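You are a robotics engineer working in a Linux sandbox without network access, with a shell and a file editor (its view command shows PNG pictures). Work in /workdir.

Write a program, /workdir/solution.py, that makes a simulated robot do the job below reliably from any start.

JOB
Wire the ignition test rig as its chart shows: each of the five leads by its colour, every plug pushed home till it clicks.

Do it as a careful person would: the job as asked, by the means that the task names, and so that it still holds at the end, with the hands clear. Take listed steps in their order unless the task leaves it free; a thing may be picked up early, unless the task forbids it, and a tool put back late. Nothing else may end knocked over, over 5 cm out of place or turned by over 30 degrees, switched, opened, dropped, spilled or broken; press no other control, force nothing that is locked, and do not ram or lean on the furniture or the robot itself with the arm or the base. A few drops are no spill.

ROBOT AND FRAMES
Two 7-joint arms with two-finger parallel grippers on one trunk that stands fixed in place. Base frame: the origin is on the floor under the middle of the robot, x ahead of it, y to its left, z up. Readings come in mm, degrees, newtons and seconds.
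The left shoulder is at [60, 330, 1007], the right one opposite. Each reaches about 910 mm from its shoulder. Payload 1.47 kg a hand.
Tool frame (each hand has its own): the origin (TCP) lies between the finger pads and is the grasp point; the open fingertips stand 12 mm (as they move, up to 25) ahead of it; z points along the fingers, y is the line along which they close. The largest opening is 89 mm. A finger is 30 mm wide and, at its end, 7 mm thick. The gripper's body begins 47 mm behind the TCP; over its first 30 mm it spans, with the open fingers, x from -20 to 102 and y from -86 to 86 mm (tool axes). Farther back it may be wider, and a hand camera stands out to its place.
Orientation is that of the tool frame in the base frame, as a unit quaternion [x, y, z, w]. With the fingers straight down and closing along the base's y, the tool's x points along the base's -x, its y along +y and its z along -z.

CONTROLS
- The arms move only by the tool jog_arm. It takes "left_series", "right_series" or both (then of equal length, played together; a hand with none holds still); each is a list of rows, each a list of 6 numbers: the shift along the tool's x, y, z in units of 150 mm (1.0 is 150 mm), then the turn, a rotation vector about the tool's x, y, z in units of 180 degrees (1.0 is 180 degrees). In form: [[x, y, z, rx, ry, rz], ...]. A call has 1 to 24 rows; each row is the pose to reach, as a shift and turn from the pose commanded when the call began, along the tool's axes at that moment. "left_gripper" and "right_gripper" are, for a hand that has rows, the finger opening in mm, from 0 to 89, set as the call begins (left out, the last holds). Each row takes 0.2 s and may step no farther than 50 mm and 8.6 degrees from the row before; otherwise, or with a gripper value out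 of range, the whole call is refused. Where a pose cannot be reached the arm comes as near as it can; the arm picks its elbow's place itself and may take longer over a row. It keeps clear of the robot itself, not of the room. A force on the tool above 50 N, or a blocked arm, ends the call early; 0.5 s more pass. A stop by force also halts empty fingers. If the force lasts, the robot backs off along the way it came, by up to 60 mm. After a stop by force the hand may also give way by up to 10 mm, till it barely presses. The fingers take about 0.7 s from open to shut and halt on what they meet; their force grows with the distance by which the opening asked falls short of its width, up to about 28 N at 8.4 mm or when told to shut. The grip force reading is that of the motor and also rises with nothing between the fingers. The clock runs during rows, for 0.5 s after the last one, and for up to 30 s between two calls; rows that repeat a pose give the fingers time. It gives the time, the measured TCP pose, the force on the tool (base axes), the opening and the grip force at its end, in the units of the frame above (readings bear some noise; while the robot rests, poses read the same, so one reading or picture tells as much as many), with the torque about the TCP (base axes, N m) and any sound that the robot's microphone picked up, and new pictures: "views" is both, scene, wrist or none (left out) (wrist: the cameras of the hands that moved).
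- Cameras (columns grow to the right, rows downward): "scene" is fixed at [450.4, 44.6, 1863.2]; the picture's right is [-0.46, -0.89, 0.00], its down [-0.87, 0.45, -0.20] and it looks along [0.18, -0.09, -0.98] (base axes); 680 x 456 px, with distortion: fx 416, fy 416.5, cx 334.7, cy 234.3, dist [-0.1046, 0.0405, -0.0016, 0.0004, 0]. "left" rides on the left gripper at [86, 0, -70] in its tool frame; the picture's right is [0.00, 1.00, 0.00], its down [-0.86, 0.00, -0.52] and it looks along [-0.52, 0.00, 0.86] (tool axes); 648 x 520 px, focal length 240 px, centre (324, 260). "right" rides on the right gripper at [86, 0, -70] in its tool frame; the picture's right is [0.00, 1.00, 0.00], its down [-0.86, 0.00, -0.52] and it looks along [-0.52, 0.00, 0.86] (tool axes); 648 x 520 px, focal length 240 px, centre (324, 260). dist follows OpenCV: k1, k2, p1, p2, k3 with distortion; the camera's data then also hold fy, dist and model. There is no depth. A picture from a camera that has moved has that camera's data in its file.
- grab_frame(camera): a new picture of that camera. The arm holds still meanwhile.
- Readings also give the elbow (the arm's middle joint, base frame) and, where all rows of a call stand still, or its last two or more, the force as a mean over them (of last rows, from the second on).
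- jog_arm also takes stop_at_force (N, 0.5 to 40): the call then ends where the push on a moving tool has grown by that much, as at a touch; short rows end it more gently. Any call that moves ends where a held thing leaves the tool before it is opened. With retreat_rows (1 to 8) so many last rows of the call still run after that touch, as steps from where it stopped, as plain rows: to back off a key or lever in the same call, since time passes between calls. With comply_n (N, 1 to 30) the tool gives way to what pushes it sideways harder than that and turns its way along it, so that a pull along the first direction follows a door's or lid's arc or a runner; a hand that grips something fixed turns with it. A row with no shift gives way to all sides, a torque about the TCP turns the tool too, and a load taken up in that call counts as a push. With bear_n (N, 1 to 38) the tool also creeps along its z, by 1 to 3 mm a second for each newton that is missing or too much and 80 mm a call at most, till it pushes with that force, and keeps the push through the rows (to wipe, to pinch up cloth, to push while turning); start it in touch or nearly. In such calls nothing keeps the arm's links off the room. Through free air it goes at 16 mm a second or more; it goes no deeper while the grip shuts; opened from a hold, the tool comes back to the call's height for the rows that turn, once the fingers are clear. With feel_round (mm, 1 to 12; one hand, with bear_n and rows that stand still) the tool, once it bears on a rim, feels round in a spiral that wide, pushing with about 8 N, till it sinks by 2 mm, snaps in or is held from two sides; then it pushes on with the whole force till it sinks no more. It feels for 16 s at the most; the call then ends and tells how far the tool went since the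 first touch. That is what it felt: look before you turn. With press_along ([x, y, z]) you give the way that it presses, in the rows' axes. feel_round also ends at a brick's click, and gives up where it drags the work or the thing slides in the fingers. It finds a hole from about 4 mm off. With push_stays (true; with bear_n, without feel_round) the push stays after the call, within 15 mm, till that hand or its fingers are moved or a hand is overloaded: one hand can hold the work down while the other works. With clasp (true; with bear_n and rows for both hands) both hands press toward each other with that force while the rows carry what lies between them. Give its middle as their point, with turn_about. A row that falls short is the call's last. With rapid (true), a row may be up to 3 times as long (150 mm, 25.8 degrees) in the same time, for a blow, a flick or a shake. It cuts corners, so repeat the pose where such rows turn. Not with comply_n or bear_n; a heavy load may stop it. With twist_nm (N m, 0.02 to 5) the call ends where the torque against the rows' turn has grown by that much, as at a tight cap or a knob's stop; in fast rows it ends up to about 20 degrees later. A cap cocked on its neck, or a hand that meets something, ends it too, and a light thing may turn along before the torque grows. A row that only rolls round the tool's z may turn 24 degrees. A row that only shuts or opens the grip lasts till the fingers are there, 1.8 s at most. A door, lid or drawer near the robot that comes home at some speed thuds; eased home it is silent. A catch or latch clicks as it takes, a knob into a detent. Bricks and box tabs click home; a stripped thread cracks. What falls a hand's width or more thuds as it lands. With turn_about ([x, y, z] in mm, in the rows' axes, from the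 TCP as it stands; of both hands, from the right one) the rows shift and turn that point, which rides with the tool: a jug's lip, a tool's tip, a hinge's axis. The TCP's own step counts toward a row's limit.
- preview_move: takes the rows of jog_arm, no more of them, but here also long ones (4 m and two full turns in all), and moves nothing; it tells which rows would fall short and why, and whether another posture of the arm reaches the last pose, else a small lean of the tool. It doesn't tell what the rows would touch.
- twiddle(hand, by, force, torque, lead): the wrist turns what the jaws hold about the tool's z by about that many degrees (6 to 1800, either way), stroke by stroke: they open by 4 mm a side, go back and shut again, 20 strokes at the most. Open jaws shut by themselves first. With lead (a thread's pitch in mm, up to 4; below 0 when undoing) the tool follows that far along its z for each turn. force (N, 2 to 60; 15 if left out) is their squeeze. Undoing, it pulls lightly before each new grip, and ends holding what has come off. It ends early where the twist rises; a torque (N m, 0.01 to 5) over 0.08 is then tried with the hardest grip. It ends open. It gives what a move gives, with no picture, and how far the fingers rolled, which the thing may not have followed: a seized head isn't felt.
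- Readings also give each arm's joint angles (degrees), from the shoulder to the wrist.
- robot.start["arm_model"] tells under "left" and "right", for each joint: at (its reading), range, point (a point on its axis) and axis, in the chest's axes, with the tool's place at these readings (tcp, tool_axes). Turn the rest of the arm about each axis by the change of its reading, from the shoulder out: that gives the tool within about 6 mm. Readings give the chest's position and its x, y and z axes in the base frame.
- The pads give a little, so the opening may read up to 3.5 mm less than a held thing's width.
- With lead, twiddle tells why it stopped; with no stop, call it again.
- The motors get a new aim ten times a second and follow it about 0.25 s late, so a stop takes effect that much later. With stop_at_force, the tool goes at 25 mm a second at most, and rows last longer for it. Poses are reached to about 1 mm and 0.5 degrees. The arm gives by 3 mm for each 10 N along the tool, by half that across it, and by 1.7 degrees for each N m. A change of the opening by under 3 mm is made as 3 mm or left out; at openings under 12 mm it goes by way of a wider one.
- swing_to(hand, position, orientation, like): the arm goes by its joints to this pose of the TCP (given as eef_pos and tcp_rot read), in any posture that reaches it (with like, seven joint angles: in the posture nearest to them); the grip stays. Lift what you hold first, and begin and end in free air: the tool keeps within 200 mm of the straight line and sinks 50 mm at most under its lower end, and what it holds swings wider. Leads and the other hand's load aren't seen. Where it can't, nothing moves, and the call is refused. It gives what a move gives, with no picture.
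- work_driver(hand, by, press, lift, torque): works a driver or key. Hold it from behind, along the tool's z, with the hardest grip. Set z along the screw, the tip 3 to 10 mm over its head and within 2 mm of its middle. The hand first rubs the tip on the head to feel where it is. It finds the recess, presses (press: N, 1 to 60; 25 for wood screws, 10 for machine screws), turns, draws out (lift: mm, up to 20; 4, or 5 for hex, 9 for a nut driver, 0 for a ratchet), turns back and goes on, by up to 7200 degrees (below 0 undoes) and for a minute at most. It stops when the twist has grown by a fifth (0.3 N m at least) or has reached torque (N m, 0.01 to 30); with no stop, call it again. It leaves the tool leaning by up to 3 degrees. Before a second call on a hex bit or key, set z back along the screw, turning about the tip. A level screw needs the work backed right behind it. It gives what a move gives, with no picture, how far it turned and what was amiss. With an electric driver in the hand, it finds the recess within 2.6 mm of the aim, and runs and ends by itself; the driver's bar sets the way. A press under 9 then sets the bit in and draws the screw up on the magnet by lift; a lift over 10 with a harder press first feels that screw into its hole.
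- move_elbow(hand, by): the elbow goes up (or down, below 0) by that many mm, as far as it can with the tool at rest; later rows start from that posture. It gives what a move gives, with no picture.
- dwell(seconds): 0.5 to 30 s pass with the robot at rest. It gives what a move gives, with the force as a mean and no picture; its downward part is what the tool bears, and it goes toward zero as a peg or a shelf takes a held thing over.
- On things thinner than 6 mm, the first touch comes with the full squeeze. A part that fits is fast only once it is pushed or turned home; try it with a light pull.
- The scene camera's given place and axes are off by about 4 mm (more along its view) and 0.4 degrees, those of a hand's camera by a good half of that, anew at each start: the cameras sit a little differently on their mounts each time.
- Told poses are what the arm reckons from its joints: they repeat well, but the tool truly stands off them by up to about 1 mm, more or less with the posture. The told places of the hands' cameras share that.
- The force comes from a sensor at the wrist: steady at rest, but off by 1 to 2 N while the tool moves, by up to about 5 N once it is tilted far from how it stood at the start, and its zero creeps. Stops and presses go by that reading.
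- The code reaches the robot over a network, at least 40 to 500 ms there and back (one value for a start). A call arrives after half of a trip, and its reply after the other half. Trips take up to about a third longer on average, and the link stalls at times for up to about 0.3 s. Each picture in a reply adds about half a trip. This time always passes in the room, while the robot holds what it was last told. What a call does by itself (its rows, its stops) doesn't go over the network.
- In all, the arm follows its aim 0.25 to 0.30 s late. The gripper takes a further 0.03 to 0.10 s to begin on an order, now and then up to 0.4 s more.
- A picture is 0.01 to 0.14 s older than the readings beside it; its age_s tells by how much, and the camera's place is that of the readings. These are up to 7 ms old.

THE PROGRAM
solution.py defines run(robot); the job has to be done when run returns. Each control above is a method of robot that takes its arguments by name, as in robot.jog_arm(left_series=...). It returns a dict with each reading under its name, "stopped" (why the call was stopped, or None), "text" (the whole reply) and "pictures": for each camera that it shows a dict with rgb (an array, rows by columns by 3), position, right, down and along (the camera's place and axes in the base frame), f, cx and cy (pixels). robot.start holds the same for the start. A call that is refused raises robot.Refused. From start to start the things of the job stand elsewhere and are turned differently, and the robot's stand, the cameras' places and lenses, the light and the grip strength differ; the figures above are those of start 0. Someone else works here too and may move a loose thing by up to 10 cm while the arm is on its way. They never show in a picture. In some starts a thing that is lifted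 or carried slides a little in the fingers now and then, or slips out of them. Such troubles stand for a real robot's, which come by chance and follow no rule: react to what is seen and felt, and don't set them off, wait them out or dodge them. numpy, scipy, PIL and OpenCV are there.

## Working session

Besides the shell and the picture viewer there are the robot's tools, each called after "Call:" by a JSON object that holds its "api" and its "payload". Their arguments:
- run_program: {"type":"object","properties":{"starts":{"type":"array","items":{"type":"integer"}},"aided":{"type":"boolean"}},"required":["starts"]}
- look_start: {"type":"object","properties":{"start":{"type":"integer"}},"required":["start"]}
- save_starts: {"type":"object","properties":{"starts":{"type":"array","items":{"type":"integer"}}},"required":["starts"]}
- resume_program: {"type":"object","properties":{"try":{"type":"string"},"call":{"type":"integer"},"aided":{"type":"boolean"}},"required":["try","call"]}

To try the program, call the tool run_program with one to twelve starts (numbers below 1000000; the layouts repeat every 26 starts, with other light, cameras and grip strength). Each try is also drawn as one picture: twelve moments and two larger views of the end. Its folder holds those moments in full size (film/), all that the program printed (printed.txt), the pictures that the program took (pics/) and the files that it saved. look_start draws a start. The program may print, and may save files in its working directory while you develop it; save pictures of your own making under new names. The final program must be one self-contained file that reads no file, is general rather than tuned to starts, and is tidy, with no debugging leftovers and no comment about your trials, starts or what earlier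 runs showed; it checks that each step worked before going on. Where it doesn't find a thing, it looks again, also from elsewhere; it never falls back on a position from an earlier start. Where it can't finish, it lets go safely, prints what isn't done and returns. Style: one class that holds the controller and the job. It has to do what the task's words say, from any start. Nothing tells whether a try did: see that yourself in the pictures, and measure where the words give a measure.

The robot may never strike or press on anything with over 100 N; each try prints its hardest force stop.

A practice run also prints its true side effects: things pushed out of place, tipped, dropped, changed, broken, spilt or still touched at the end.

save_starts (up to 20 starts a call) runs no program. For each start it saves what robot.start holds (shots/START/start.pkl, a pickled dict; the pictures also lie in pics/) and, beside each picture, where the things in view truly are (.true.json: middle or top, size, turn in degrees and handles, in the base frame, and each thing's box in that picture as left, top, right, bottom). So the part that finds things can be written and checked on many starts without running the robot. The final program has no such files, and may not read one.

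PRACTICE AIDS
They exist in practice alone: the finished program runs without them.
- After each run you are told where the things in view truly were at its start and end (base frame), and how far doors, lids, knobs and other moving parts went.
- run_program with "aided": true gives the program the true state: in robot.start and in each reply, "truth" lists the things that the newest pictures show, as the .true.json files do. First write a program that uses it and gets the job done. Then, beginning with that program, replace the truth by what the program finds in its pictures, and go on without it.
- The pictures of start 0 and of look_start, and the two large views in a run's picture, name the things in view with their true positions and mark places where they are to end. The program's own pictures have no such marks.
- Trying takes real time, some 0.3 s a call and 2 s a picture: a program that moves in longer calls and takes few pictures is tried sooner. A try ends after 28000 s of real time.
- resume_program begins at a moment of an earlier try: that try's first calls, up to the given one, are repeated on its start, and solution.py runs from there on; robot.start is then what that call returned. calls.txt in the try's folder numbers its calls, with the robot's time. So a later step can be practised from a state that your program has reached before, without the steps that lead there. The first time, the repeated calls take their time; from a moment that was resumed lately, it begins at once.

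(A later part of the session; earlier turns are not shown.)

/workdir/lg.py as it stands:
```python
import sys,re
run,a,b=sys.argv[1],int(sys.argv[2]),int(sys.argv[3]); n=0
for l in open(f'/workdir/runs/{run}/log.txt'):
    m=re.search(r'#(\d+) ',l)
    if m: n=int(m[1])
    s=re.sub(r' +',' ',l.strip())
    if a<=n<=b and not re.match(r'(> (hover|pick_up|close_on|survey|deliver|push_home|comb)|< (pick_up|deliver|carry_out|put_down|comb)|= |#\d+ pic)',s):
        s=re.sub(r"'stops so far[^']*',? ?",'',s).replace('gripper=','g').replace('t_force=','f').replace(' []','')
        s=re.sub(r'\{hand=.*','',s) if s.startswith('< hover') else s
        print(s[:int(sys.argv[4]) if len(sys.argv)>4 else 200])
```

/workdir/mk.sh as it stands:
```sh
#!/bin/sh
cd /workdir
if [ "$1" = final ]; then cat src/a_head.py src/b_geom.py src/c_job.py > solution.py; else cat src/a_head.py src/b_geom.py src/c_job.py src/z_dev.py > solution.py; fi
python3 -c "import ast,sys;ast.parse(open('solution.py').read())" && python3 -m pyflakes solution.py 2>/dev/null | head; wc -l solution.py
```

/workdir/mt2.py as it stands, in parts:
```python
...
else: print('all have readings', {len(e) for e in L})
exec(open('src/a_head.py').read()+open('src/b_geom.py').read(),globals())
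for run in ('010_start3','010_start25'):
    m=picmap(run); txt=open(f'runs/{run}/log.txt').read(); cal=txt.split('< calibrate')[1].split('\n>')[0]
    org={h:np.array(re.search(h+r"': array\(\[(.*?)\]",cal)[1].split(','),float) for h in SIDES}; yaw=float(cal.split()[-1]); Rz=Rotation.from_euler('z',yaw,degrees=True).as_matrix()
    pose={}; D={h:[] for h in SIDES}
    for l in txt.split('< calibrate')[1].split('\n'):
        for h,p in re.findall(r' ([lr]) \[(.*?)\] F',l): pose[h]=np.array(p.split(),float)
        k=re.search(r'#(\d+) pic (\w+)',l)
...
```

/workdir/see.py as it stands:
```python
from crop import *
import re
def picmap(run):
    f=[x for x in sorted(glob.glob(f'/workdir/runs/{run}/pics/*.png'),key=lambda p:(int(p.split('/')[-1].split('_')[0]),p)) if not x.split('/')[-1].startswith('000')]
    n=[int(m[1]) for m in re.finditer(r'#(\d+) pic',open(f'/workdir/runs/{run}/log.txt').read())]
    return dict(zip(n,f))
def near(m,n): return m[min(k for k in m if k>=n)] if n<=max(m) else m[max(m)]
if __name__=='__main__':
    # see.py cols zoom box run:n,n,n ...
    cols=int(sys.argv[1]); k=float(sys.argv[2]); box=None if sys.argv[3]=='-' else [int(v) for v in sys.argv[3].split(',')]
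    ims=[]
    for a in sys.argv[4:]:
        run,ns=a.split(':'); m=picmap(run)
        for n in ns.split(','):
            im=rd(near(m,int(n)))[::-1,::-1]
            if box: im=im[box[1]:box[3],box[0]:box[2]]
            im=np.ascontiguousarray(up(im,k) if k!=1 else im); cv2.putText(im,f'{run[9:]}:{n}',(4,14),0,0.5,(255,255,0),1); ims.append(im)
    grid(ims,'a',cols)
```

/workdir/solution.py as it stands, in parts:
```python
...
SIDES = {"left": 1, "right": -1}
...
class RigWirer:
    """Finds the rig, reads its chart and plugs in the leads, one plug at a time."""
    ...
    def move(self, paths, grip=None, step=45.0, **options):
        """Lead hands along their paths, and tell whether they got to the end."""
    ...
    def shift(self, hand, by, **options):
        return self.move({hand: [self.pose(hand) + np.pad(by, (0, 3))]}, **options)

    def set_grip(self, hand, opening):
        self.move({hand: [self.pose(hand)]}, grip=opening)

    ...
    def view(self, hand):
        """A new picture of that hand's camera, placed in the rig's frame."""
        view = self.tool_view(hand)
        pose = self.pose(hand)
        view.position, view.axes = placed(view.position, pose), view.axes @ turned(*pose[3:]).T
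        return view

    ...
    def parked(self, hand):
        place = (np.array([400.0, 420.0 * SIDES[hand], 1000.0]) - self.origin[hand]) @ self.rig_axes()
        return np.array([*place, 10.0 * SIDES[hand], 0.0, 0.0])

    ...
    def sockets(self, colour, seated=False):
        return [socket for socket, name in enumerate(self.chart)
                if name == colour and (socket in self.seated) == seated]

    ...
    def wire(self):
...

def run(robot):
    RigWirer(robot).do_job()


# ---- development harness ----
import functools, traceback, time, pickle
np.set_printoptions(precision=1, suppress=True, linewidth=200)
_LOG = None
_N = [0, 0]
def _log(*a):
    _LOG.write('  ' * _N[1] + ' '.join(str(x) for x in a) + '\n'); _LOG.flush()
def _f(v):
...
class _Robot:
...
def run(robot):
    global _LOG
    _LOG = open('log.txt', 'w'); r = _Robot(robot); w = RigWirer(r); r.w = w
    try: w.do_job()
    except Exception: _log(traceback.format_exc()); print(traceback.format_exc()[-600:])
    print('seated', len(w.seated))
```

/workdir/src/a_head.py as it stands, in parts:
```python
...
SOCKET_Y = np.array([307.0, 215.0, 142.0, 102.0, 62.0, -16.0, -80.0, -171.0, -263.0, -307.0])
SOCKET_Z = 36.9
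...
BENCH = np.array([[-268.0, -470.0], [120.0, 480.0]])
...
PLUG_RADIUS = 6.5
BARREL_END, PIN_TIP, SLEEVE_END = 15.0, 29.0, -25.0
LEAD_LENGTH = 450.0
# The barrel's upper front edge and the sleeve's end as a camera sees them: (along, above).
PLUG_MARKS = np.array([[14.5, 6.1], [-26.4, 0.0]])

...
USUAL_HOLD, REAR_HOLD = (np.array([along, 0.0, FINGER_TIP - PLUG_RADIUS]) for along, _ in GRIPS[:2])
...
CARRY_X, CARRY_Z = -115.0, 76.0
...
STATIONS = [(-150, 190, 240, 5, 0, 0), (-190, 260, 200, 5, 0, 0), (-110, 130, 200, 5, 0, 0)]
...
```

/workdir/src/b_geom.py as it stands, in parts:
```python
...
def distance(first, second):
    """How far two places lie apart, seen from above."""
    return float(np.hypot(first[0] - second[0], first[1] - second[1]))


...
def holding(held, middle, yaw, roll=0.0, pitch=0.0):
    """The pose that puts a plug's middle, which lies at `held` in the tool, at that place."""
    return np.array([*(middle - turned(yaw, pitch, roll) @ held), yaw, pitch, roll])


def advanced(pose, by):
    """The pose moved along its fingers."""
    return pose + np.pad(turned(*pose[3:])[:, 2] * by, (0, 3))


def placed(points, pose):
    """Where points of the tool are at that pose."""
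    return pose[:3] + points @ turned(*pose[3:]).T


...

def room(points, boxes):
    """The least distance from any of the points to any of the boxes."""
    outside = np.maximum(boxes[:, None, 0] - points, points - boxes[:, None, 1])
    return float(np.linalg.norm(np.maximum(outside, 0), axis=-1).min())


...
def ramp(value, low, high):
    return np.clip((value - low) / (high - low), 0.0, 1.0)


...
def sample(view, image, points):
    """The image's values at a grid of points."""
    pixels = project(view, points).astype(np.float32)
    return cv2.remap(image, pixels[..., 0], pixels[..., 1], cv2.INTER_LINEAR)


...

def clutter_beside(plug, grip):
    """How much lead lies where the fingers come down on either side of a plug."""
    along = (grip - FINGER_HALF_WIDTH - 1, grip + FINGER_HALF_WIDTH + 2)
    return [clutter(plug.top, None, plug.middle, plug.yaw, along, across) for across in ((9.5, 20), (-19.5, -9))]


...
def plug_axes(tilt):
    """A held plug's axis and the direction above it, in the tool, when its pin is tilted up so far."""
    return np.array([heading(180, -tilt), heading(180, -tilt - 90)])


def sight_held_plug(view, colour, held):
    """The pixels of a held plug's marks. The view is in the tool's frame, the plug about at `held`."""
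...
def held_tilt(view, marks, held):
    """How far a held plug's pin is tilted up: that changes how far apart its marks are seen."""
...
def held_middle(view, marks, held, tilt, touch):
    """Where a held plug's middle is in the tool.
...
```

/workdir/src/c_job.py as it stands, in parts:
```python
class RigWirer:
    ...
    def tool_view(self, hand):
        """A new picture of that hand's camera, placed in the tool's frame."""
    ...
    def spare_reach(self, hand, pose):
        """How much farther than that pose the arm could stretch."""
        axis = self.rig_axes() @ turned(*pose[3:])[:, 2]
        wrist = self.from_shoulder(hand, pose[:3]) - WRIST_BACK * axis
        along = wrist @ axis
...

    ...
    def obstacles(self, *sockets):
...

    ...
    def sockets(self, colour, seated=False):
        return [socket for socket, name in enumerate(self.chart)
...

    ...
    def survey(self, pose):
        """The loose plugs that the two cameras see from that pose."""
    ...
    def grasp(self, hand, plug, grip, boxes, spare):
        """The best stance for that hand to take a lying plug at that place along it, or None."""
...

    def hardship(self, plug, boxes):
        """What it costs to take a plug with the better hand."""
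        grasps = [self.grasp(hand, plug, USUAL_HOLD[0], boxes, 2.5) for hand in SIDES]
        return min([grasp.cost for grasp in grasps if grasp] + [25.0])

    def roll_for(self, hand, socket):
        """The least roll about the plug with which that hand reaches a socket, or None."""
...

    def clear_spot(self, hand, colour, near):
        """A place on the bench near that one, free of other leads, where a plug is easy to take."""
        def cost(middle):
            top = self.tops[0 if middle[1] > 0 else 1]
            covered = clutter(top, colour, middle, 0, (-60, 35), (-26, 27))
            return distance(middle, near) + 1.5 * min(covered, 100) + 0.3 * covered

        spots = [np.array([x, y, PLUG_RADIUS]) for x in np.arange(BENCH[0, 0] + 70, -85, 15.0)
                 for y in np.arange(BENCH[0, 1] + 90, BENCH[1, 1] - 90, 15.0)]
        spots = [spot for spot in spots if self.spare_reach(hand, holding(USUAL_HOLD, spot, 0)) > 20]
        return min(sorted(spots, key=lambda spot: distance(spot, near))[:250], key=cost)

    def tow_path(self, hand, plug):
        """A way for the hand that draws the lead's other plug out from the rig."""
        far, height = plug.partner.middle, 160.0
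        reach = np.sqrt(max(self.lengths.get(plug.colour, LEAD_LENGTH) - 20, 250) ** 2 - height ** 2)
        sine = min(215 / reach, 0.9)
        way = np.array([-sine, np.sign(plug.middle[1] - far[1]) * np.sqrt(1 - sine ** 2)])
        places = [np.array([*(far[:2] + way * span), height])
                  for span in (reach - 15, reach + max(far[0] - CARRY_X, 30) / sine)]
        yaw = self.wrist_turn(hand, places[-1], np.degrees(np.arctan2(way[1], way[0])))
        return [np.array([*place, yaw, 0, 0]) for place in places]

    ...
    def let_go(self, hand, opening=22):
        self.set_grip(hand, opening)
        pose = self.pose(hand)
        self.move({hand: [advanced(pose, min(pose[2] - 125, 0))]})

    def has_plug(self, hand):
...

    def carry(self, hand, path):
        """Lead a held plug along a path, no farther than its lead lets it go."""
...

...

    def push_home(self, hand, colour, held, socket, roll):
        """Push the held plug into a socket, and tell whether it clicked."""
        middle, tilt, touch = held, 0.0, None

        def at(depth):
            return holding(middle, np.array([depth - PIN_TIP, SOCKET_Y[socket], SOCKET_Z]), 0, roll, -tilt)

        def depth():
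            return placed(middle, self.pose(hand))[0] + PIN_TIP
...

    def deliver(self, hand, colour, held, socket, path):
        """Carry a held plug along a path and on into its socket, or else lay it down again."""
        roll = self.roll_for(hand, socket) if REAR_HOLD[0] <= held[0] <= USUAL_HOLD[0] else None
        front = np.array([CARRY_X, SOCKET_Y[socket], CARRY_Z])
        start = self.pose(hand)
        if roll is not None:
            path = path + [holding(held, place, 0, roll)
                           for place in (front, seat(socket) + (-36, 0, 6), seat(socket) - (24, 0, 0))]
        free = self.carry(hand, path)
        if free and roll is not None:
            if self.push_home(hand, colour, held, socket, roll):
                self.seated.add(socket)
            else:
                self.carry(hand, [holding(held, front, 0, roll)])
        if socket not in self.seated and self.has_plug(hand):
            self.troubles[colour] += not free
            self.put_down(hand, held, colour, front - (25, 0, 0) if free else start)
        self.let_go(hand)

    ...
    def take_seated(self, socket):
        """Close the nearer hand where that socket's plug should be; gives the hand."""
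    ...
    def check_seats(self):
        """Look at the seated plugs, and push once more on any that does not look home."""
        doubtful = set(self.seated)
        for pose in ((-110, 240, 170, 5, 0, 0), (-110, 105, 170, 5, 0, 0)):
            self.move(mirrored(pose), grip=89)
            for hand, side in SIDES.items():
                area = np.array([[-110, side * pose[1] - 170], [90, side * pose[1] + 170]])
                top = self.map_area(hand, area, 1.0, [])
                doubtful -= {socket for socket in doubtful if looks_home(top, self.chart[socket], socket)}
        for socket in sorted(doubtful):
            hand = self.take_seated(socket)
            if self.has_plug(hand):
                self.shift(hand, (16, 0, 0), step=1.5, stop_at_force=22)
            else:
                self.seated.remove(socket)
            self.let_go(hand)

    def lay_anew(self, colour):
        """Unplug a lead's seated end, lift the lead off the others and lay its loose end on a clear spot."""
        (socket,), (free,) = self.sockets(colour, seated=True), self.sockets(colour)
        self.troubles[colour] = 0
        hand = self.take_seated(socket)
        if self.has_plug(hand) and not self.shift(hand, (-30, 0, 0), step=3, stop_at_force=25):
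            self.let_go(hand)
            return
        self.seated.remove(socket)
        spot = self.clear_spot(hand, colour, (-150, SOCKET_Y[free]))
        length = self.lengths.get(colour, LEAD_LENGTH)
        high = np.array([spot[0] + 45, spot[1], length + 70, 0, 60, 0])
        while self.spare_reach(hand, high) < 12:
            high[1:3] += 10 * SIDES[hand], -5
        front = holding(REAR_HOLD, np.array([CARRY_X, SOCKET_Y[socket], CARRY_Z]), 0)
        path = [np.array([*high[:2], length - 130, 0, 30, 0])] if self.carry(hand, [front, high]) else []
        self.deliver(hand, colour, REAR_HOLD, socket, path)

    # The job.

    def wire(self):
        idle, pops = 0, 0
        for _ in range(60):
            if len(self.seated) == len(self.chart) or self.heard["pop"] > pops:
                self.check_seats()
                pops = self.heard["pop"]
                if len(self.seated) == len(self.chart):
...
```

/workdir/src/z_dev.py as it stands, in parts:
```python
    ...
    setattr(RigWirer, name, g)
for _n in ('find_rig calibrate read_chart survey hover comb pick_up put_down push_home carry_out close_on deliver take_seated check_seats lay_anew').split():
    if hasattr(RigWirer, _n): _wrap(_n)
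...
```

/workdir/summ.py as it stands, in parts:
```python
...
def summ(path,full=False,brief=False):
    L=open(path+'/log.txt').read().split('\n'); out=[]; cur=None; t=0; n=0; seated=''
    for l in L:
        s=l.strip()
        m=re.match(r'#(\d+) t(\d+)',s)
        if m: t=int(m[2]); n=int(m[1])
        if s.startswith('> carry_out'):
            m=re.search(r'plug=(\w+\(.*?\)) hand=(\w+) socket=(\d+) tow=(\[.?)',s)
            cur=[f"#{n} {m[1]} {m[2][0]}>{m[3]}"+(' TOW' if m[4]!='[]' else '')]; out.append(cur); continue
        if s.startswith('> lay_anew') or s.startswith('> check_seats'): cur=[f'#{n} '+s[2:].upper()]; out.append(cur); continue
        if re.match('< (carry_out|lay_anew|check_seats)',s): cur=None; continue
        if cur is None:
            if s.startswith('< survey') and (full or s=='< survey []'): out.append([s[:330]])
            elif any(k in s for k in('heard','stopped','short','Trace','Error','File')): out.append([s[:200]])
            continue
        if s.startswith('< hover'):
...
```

View /workdir/v/a.png

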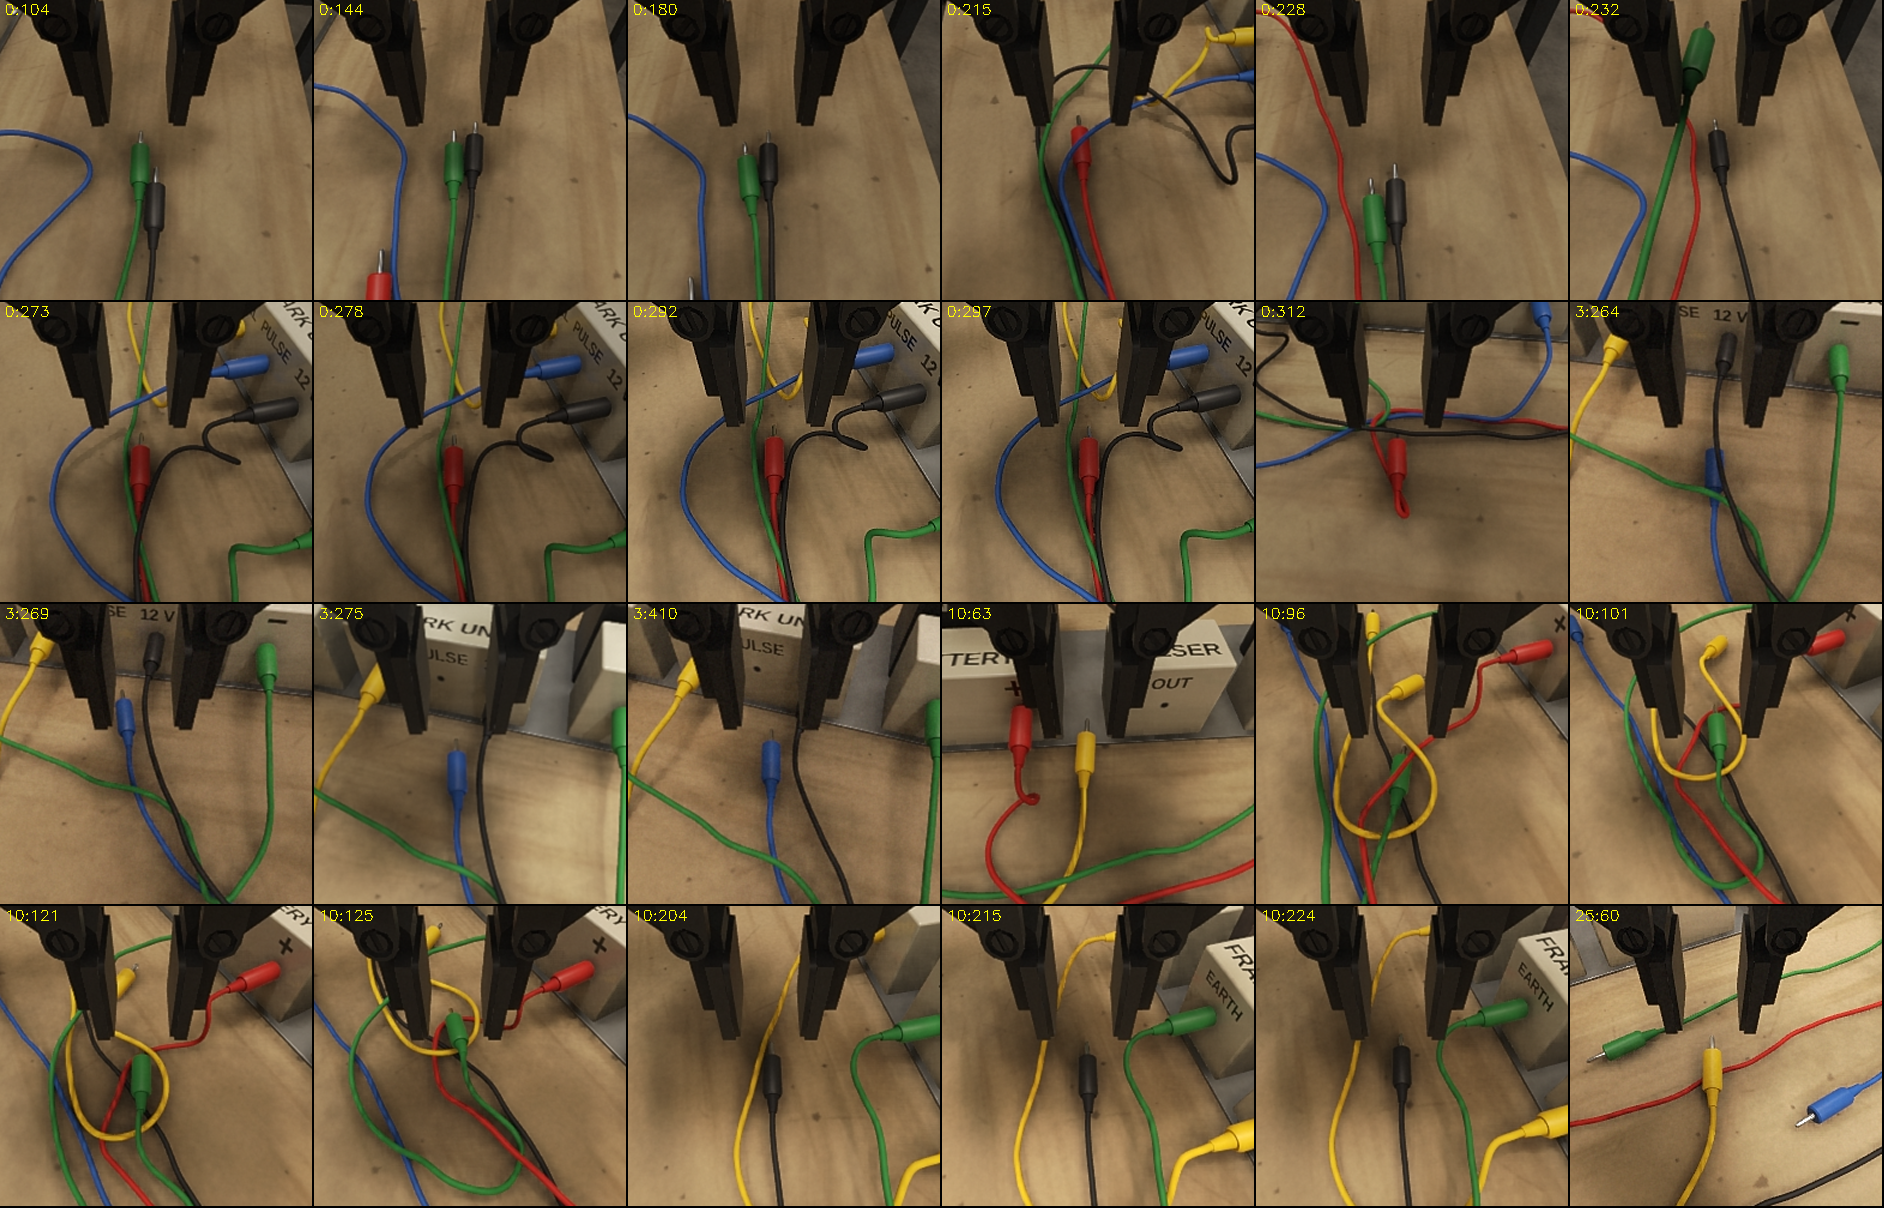

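```bash
cd /workdir && grep -h "t_force=22" runs/011_*/log.txt | sed -E 's/ +/ /g' | awk '{gsub(/[][,F]/," "); print}' | awk '{printf "%s/%s ", $4,$10}'; echo; python3 lg.py 011_start25 66 86 150;  python3 lg.py 011_start10 216 218 150; python3 lg.py 011_start0 87 98 150; grep -h "looks_home" runs/011_start0/log.txt runs/011_start25/log.txt | grep " 5\]"
```

```text
-18.5/2.0 -20.7/0.6 -17./-26.3 -24.8/-1.0 -19./-23.6 -16.3/-0.8 -18./0.2 -20.5/0.1 -21.3/0.0 -21.2/0.0 -19.9/0.3 -27.1/0.9 -20.6/-0.8 -20.4/0.6 -19.5/-1.6 -19.3/-4.0 -20.2/-1.3 -21.8/-1.9 -21.5/-3.0 -26.4/-0.2 -19.8/-2.9 -20.7/-2.5 -16.5/1.8 -21.1/-1.4 -31.1/-0.7 -17.8/-0.8 -18.2/-0.7 -20.7/-1.0 -18.9/-1.0 -20.4/0.6 -19.3/0.0 -19.7/-0.1 -19.4/-0.9 -20./0.6 -28.4/-0.1 -19.2/-1.2 -17.1/-19.2 -18.3/-1.1 -18.8/0.0 -18.9/-0.8 -17.3/-25.7 -18.9/-23.6 -25.6/0.2 -17.4/0.5 -20.1/-20.8 -18.2/-25.4 
< hover [yellow(-135,129,-26 q0.89 c[50, 45]) 
#67 t148 l [-139.6 132.1 45.5 -26.2 0.1 0.1] F[0.2, -0.2, 0.5] o24.3 g24.0
#68 t150 l [-139.9 131.6 28.8 -25.6 -0.1 -0.1] F[0.3, -0.1, 0.6] o24.3 f2.5
#69 t152 l [-139.9 131.6 28.8 -25.6 -0.1 -0.1] F[0.3, 0.0, 0.5] o24.3
#70 t153 l [-139.9 131.6 28.8 -25.6 -0.1 -0.1] F[0.0, 0.1, 0.6] o12.8 g0.0
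< close_on [-6. 0. 22.3]
#71 t162 l [-45.2 141.4 59.8 -0.5 -0.1 -0. ] F[-0.1, 0.0, 0.1] o12.8 f6
~ held_tilt 7.2
~ held_middle [7.2 None] [-4.7 -0. 20.4]
#73 t164 l [-39.7 142.5 57.3 0.2 -6.9 0.2] F[-0.2, -0.2, 0.2] o12.8 f6
#74 t166 l [-37. 141.9 58.2 0.2 -7.2 -0.1] F[0.0, 0.1, 0.1] o12.8 f6
#75 t169 l [-21.6 141.6 57.7 0.2 -7.3 0. ] F[-0.8, 0.5, 0.0] o12.8 f8
#76 t171 l [-21.1 141.6 58. 0.1 -8.3 0. ] F[-1.4, 0.7, 0.1] o12.8 f22
#77 t173 l [-39.4 141.2 57.9 0.1 -7.3 0. ] F[0.4, 0.2, 0.1] o12.8
~ held_tilt 9.4
~ held_middle [9.4 None] [-3.7 -0. 19.8]
~ held_tilt 6.3
~ held_middle [0.0 None] [-8.2 -0. 22.3]
#80 t175 l [-45. 142.5 59.3 0.1 -0.1 0.1] F[0.2, -0.1, 0.2] o12.8 f6
#81 t176 l [-43.5 142.3 59. 0.1 -0.1 0.1] F[0.2, 0.1, 0.1] o12.8 f6
#82 t179 l [-31.3 141.9 59.1 0.1 -0.1 -0.1] F[-0.4, 0.4, 0.3] o12.8 f8
#83 t181 l [-31.1 141.6 59.6 0. -0.6 -0.1] F[-0.7, 0.0, 0.3] o12.8 f22
#84 t183 l [-45.4 141.7 59.1 -0.5 0.1 -0.1] F[0.2, 0.3, 0.0] o12.8
< push_home False
#85 t188 l [-121.4 142. 98.6 0. 0.1 -0.1] F[0.3, 0.0, 0.2] o12.8 f6
> put_down [left [-6. 0. 22.3] yellow [-140. 142. 76.]]
#86 t199 l [-174.5 309.1 36.7 0.3 -0.2 0.2] F[0.1, -0.2, 0.4] o12.8 f6
#216 t536 l [-83.1 204.5 45.2 75.1 0.1 -0.1] F[-0.1, 0.0, 0.0] o24.1 g24.0
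#217 t538 l [-83.8 203.4 31.4 75.1 0.1 -0.1] F[0.3, -0.6, 0.8] o24.1 f2.5
#218 t540 l [-84.4 203.7 31.8 75.1 0.1 -0.1] F[0.2, -0.6, 0.3] o24.1 g24.0
~ held_tilt -3.8
~ held_middle [-3.8 None] [-7.4 0. 18.1]
#88 t184 l [-45.1 215.1 54.4 0. 3.9 -0. ] F[0.2, 0.3, -0.2] o12.8 f6
#89 t185 l [-44.3 214.5 54.1 0. 3.9 -0. ] F[-0.1, 0.6, -0.4] o12.8 f6
#90 t188 l [-27.8 214.6 55. -0.3 3.6 0. ] F[-0.9, 0.3, -0.3] o12.8 f8
#91 t191 l [-24.8 214.3 53.9 -0.3 3.1 0.1] F[-1.0, 0.7, -0.5] o12.8 f22
#92 t193 l [-46. 214.8 54.6 -0.2 3.3 0. ] F[0.0, 0.4, -0.3] o12.8
~ held_tilt -2.5
~ held_middle [-2.5 None] [-7.7 0. 18.4]
#94 t194 l [-46. 214.8 54.9 -0.2 2.5 0.1] F[0.1, 0.3, -0.1] o12.8 f6
#95 t196 l [-43.2 214.8 55.6 0.2 2.5 0.1] F[-0.1, 0.4, -0.5] o12.8 f6
#96 t199 l [-27.2 214.4 54.9 -0.1 2.4 -0.2] F[-4.5, -0.4, 1.1] o12.8 f8
#97 t202 l [-19. 214.3 52.8 -0.1 1.3 0.2] F[-23.6, 4.3, 4.4] o12.8 f22 ['heard: snap']
< push_home True
#98 t205 l [-19. 214.4 52.8 -0.1 1.4 0.2] F[0.0, 0.4, 0.0] o21.6 g22.0
  ~ looks_home [green 5] False
  ~ looks_home [green 5] False
  ~ looks_home [green 5] False
  ~ looks_home [green 5] False
  ~ looks_home [green 5] False
  ~ looks_home [green 5] False
  ~ looks_home [green 5] False
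  ~ looks_home [green 5] False
```

```bash
cd /workdir && cat > mkres.py <<'E'
"""mkres.py run call [codefile]: dev build that restores the controller's state at that call."""
import sys,re,os,numpy as np
run,call=sys.argv[1],int(sys.argv[2]); code=open(sys.argv[3]).read() if len(sys.argv)>3 else 'w.wire()\nw.move({hand: [w.parked(hand)] for hand in SIDES})'
txt=open(f'/workdir/runs/{run}/log.txt').read(); cal=txt.split('< calibrate')[1].split('\n>')[0]
f=np.array(re.search(r'array\(\[(.*?)\]',cal,re.S)[1].replace('\n','').split(','),float)
org={h:[float(v) for v in re.search(h+r"': array\(\[(.*?)\]",cal)[1].split(',')] for h in('left','right')}
seated=[]; yaw={'l':0,'r':0}; sock=None
for l in txt.split('\n'):
    m=re.search(r'#(\d+) ',l)
    if m and int(m[1])>call: break
    for h,p in re.findall(r' ([lr]) \[(.*?)\] F',l): yaw[h]=float(p.split()[3])
    if '= seated' in l: seated=eval(re.search(r'\[.*?\]',l)[0])
    if '> carry_out' in l: sock=int(re.search(r'socket=(\d+)',l)[1])
    if '< push_home True' in l: seated=seated+[sock]
os.system('/workdir/mk.sh >/dev/null')
open('/workdir/solution.py','a').write(f'''
def run(robot):
    global _LOG
    _LOG = open('log.txt', 'w'); r = _Robot(robot); w = RigWirer(r); r.w = w
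    w.origin = {{h: np.array(v) for h, v in {org}.items()}}; w.rig_yaw = {float(cal.split()[-1])}
    w.mount = dict(left=np.array({f[7:13].tolist()}), right=np.array({f[16:22].tolist()}))
    w.wrist_yaw = dict(left={yaw['l']}, right={yaw['r']}); w.seated = set({seated})
    w.chart = tuple("yellow green yellow blue black green red blue black red".split())
    w.lengths = dict(yellow=388, green=453, red=450, blue=496, black=549)
    try:
'''+''.join('        '+l+'\n' for l in code.split('\n'))+'''    except Exception: _log(traceback.format_exc()); print(traceback.format_exc()[-600:])
    print('seated', len(w.seated))
''')
print(seated,yaw)
E
cat > x1.py <<'E'
h='right'
w.view(h)
w.move({'left':[np.array([-150,230,170,-60,0,0.])]}); w.view('left')
w.set_grip(h,89); w.view(h); w.view('left')
w.set_grip(h,0); w.view(h)
w.set_grip(h,89); w.view(h); w.view('left')
w.shift(h,(0,0,100),stop_at_force=4); w.view(h)
E
python3 mkres.py 011_start3 179 x1.py
```

```text
[0, 1, 2, 5, 6, 7, 9] {'l': 9.9, 'r': -0.3}
```

Call:
{"api": "resume_program", "payload": {"try": "011_start3", "call": 179}}

```text
start 3: the program ran to its end; ended at 453 s after 13 calls; force stops 0; side effects: none; picture: runs/012_start3/film.png
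truly, at the start (base frame, mm): black lead middle [421.0, 65.0, 742.0]; black plug middle [433.0, 339.0, 746.0], turned -3.0 degrees; black plug middle [407.0, -209.0, 746.0], turned 177.0 degrees; blue lead middle [460.0, -100.0, 742.0]; blue plug middle [444.0, 148.0, 746.0], turned -2.0 degrees; blue plug middle [486.0, -347.0, 746.0], turned -174.0 degrees; red lead middle [472.0, 230.0, 742.0]; red plug middle [438.0, 453.0, 746.0], turned 8.0 degrees; red plug middle [504.0, 7.0, 746.0], turned -172.0 degrees; green lead middle [555.0, -88.0, 742.0]; green plug middle [539.0, 139.0, 746.0], turned 3.0 degrees; green plug middle [568.0, -315.0, 746.0], turned -177.0 degrees; yellow lead middle [572.0, 183.0, 743.0]; yellow plug middle [571.0, 378.0, 746.0], turned 0.0 degrees; yellow plug middle [571.0, -11.0, 746.0], turned 180.0 degrees
truly, at the end (base frame, mm): black lead middle [417.0, 65.0, 742.0]; black plug middle [433.0, 339.0, 746.0], turned -4.0 degrees; black plug middle [407.0, -209.0, 747.0], turned -179.0 degrees; blue lead middle [478.0, -79.0, 749.0]; blue plug middle [533.0, 72.0, 747.0], turned -81.0 degrees; blue plug middle [612.0, -158.0, 777.0], turned 90.0 degrees; red lead middle [508.0, -165.0, 760.0]; red plug middle [612.0, -67.0, 777.0], turned -80.0 degrees; red plug middle [612.0, -294.0, 777.0], turned 90.0 degrees; green lead middle [514.0, 94.0, 762.0]; green plug middle [612.0, 228.0, 777.0], turned 123.0 degrees; green plug middle [611.0, -3.0, 777.0], turned -91.0 degrees; yellow lead middle [515.0, 234.0, 758.0]; yellow plug middle [612.0, 320.0, 777.0], turned -84.0 degrees; yellow plug middle [612.0, 155.0, 777.0], turned -90.0 degrees
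seated 7
```

```bash
cd /workdir; python3 lg.py 012_start3 0 20 150; python3 see.py 4 1 90,60,560,420 012_start3:1,3,5,6,8,10,11,13
```

```text
#2 t438 l [-149.9 230.3 168.9 -60.2 -0.1 0.1] F[0.7, 0.2, 0.5] o22.3
#4 t441 r [-104.5 55. 124.8 -0.4 -0.3 0.1] F[0.3, 0.0, 0.1] o88.6 g89.0
#7 t444 r [-104.5 55. 124.8 -0.4 -0.3 0.1] F[0.2, 0.0, 0.3] o0.0 g0.0
#9 t446 r [-104.5 54.9 124.8 -0.4 -0.3 0.1] F[0.5, 0.0, 0.1] o88.9 g89.0
#12 t452 r [-105.1 54.8 225.4 -0.4 -0.3 0.1] F[0.5, 0.0, 0.1] o88.9 f4
```

View /workdir/v/a.png

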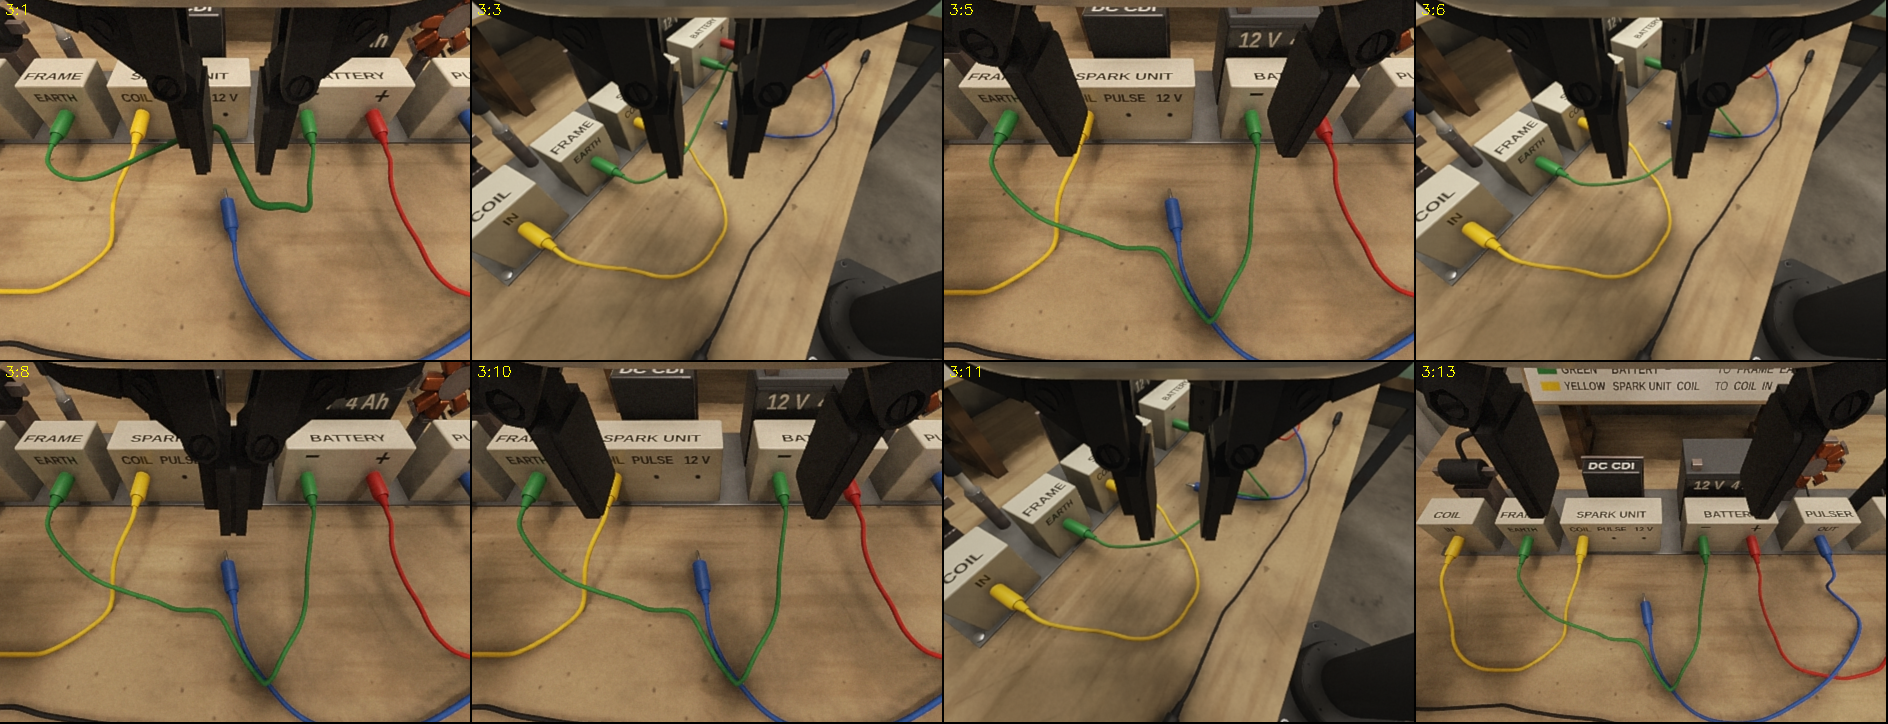

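```bash
cd /workdir && python3 - <<'E'
c=open('src/c_job.py').read()
i=c.index('    def lay_anew('); j=c.index('    # The job.')
c=c[:i]+'''    def lay_anew(self, colour):
        """Unplug a lead's seated end, lift the lead off the others and lay its loose end on a clear spot."""
        socket, = self.sockets(colour, seated=True)
        self.troubles[colour] = 0
        hand = self.take_seated(socket)
        if self.has_plug(hand) and not self.shift(hand, (-30, 0, 0), step=3, stop_at_force=25):
            self.let_go(hand)
            return
        self.seated.remove(socket)
        front = holding(REAR_HOLD, np.array([CARRY_X, SOCKET_Y[socket], CARRY_Z]), 0)
        self.deliver(hand, colour, REAR_HOLD, socket, [front, *self.hoist(hand, colour, socket).path])

'''+c[j:]
c=c.replace('''    def tow_path(''','''    def hoist(self, hand, colour, socket):
        """A way for the hand to lift a lead off the bench and, going on to that socket, lay its
        other end on a clear spot; with that spot's cost."""
        length = self.lengths.get(colour, LEAD_LENGTH)
        last = next(other for other, name in enumerate(self.chart) if name == colour and other != socket)
        takers = [taker for taker in SIDES if self.roll_for(taker, last) is not None]
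        front = np.array([CARRY_X, SOCKET_Y[socket], PLUG_RADIUS])
        spots = bench_spots()
        crowds = np.max([crowding(top, colour, spots) for top in self.tops], axis=0)
        boxes = self.obstacles(socket)
        ways = [SimpleNamespace(path=[], cost=np.inf)]
        for spot, crowd in zip(spots, crowds):
            span = distance(spot, front)
            if not 140 < span < length - 160:
                continue
            way = (front - spot) / span
            plug = SimpleNamespace(middle=spot, yaw=np.degrees(np.arctan2(-way[1], -way[0])))
            path = [np.array([*(spot + way * along)[:2], length - along, 0, pitch, 0])
                    for along, pitch in ((-70, 60), (span - 25, 30))]
            if self.spare_reach(hand, path[0]) > 20:
                cost = 200 * crowd + self.hardship(plug, boxes, takers) + 3 * ramp(spot[0], -190, -230)
                ways.append(SimpleNamespace(path=path, cost=cost, plug=plug))
        return min(ways, key=lambda way: way.cost)

    def tow_path(''')
c=c.replace('''    def hardship(self, plug, boxes):
        """What it costs to take a plug with the better hand."""
        grasps = [self.grasp(hand, plug, USUAL_HOLD[0], boxes, 2.5) for hand in SIDES]''','''    def hardship(self, plug, boxes, hands=tuple(SIDES)):
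        """What it costs to take a plug with the best of those hands."""
        grasps = [self.grasp(hand, plug, USUAL_HOLD[0], boxes, 2.5) for hand in hands]''')
i=c.index('    def push_home('); j=c.index('    def deliver(')
c=c[:i]+'''    def press(self, hand, tip, rock=0.0):
        """Push a held plug firmly toward the rig, rocking it about its tip by so many degrees."""
        start = self.pose(hand)
        path = [holding(tip, placed(tip, start) + (step * (0.7 if rock else 1.5), 0, 0), start[3], start[5],
                        start[4] + rock * np.sin(step * np.pi / 4)) for step in range(1, 22 if not rock else 43)]
        borne = np.linalg.norm(self.readings[f"{hand}_wrist_force"])
        self.move({hand: path}, stop_at_force=float(np.clip(PUSH - borne, 12, PUSH)))

    def push_home(self, hand, colour, held, socket, roll):
        """Push the held plug into a socket, and tell whether it clicked."""
        tip, tilt, touch = held, 0.0, None
        clicks = self.heard["snap"]

        def at(depth):
            return holding(tip, np.array([depth, SOCKET_Y[socket], SOCKET_Z]), 0, roll, -tilt)

        def depth():
            return placed(tip, self.pose(hand))[0]

        def clicked():
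            return self.heard["snap"] > clicks

        for least_tilt in (2.5, 0.0, np.inf):
            view = self.tool_view(hand)
            marks = sight_held_plug(view, colour, held)
            seen = held_tilt(view, marks, held)
            seen *= abs(seen) > least_tilt
            tip = held_middle(view, marks, held, seen, touch) + PIN_TIP * plug_axes(seen)[0]
            tilt = np.clip(seen, -16, 7)
            if abs(seen - tilt) > 5:
                continue
            if not (self.carry(hand, [at(-8)]) and self.carry(hand, [at(-6)])):
                break
            self.move({hand: [at(10)]}, step=1.5, stop_at_force=6)
            on_face = depth() < 3.5 and not clicked()
            if on_face and touch is None:
                touch = self.pose(hand)
            else:
                if on_face:
                    self.move({hand: [self.pose(hand)]}, bear_n=10, feel_round=5,
                              press_along=plug_axes(tilt)[0].tolist())
                if self.has_plug(hand):
                    self.press(hand, tip)
                if self.has_plug(hand) and not clicked() and depth() > 3.5:
                    self.press(hand, tip, rock=3.5)
                if clicked():
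                    return True
            self.shift(hand, (-depth() - 9, 0, 0), step=4)
            if not self.has_plug(hand):
                break
        return False

'''+c[j:]
c=c.replace('''                self.shift(hand, (16, 0, 0), step=1.5, stop_at_force=22)''','''                self.press(hand, REAR_HOLD)''')
c=c.replace('''        self.set_grip(hand, opening)
        pose = self.pose(hand)
        self.move({hand: [advanced(pose, min(pose[2] - 125, 0))]})
''','''        """Open, rise clear, and open wide so that any lead that clings to a finger drops."""
        self.set_grip(hand, opening)
        pose = self.pose(hand)
        pose[0] -= 3 * (pose[0] > -30 and abs(pose[3]) < 10)
        self.move({hand: [pose, advanced(pose, min(pose[2] - 115, 0))]}, step=25)
        self.set_grip(hand, 89)
''')
c=c.replace("((-110, 240, 170, 5, 0, 0), (-110, 105, 170, 5, 0, 0))","((-50, 240, 170, 5, 0, 0), (-50, 110, 170, 5, 0, 0))")
c=c.replace('''        spots = [np.array([x, y, PLUG_RADIUS]) for x in np.arange(BENCH[0, 0] + 70, -85, 15.0)
                 for y in np.arange(BENCH[0, 1] + 90, BENCH[1, 1] - 90, 15.0)]
        spots = [spot for spot in spots if self''','''        spots = [spot for spot in bench_spots() if self''')
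open('src/c_job.py','w').write(c)
b=open('src/b_geom.py').read()
b=b.replace('''def clutter_beside(''','''def crowding(top, colour, spots):
    """How thickly leads of other colours lie round each of those spots."""
    others = np.max([part for name, part in top.maps.items() if name != colour], axis=0)
    return sample(top, cv2.GaussianBlur(ramp(others, 0.2, 0.7), (0, 0), 22 / top.cell), spots[None])[0]


def clutter_beside(''')
b=b.replace('''def room(points''','''def bench_spots():
    """Places at which a plug may be laid down."""
    return np.array([[x, y, PLUG_RADIUS] for x in np.arange(BENCH[0, 0] + 45, -85, 15.0)
                     for y in np.arange(BENCH[0, 1] + 60, BENCH[1, 1] - 60, 15.0)])


def room(points''')
open('src/b_geom.py','w').write(b)
a=open('src/a_head.py').read()
a=a.replace('''LEAD_LENGTH = 450.0
''','''LEAD_LENGTH = 450.0
PUSH = 23.0
''')
open('src/a_head.py','w').write(a)
z=open('src/z_dev.py').read()
z=z.replace("close_on deliver","close_on hoist deliver")
open('src/z_dev.py','w').write(z)
E
cat > x1.py <<'E'
w.survey(STATIONS[0]); w.lay_anew('blue'); w.survey(STATIONS[0])
w.lay_anew('blue'); w.survey(STATIONS[0])
w.check_seats()
E
python3 mkres.py 011_start3 144 x1.py
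```

```text
[0, 1, 2, 5, 6, 9, 7] {'l': 9.9, 'r': 0.2}
```

Call:
{"api": "resume_program", "payload": {"try": "011_start3", "call": 144}}

```text
start 3: the program ran to its end; ended at 561 s after 53 calls; force stops 0; side effects: none; picture: runs/013_start3/film.png
truly, at the start (base frame, mm): black lead middle [421.0, 65.0, 742.0]; black plug middle [433.0, 339.0, 746.0], turned -3.0 degrees; black plug middle [407.0, -209.0, 746.0], turned 177.0 degrees; blue lead middle [460.0, -100.0, 742.0]; blue plug middle [444.0, 148.0, 746.0], turned -2.0 degrees; blue plug middle [486.0, -347.0, 746.0], turned -174.0 degrees; red lead middle [472.0, 230.0, 742.0]; red plug middle [438.0, 453.0, 746.0], turned 8.0 degrees; red plug middle [504.0, 7.0, 746.0], turned -172.0 degrees; green lead middle [555.0, -88.0, 742.0]; green plug middle [539.0, 139.0, 746.0], turned 3.0 degrees; green plug middle [568.0, -315.0, 746.0], turned -177.0 degrees; yellow lead middle [572.0, 183.0, 743.0]; yellow plug middle [571.0, 378.0, 746.0], turned 0.0 degrees; yellow plug middle [571.0, -11.0, 746.0], turned 180.0 degrees
truly, at the end (base frame, mm): black lead middle [419.0, 65.0, 742.0]; black plug middle [433.0, 339.0, 746.0], turned -2.0 degrees; black plug middle [407.0, -209.0, 746.0], turned 179.0 degrees; blue lead middle [517.0, -22.0, 756.0]; blue plug middle [596.0, 188.0, 747.0], turned -27.0 degrees; blue plug middle [612.0, -158.0, 777.0], turned 131.0 degrees; red lead middle [506.0, -174.0, 763.0]; red plug middle [612.0, -67.0, 777.0], turned -138.0 degrees; red plug middle [612.0, -294.0, 777.0], turned 90.0 degrees; green lead middle [503.0, 107.0, 757.0]; green plug middle [612.0, 228.0, 777.0], turned 130.0 degrees; green plug middle [612.0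, -3.0, 777.0], turned -91.0 degrees; yellow lead middle [516.0, 234.0, 758.0]; yellow plug middle [612.0, 320.0, 777.0], turned -79.0 degrees; yellow plug middle [612.0, 155.0, 777.0], turned -90.0 degrees
seated 7
```

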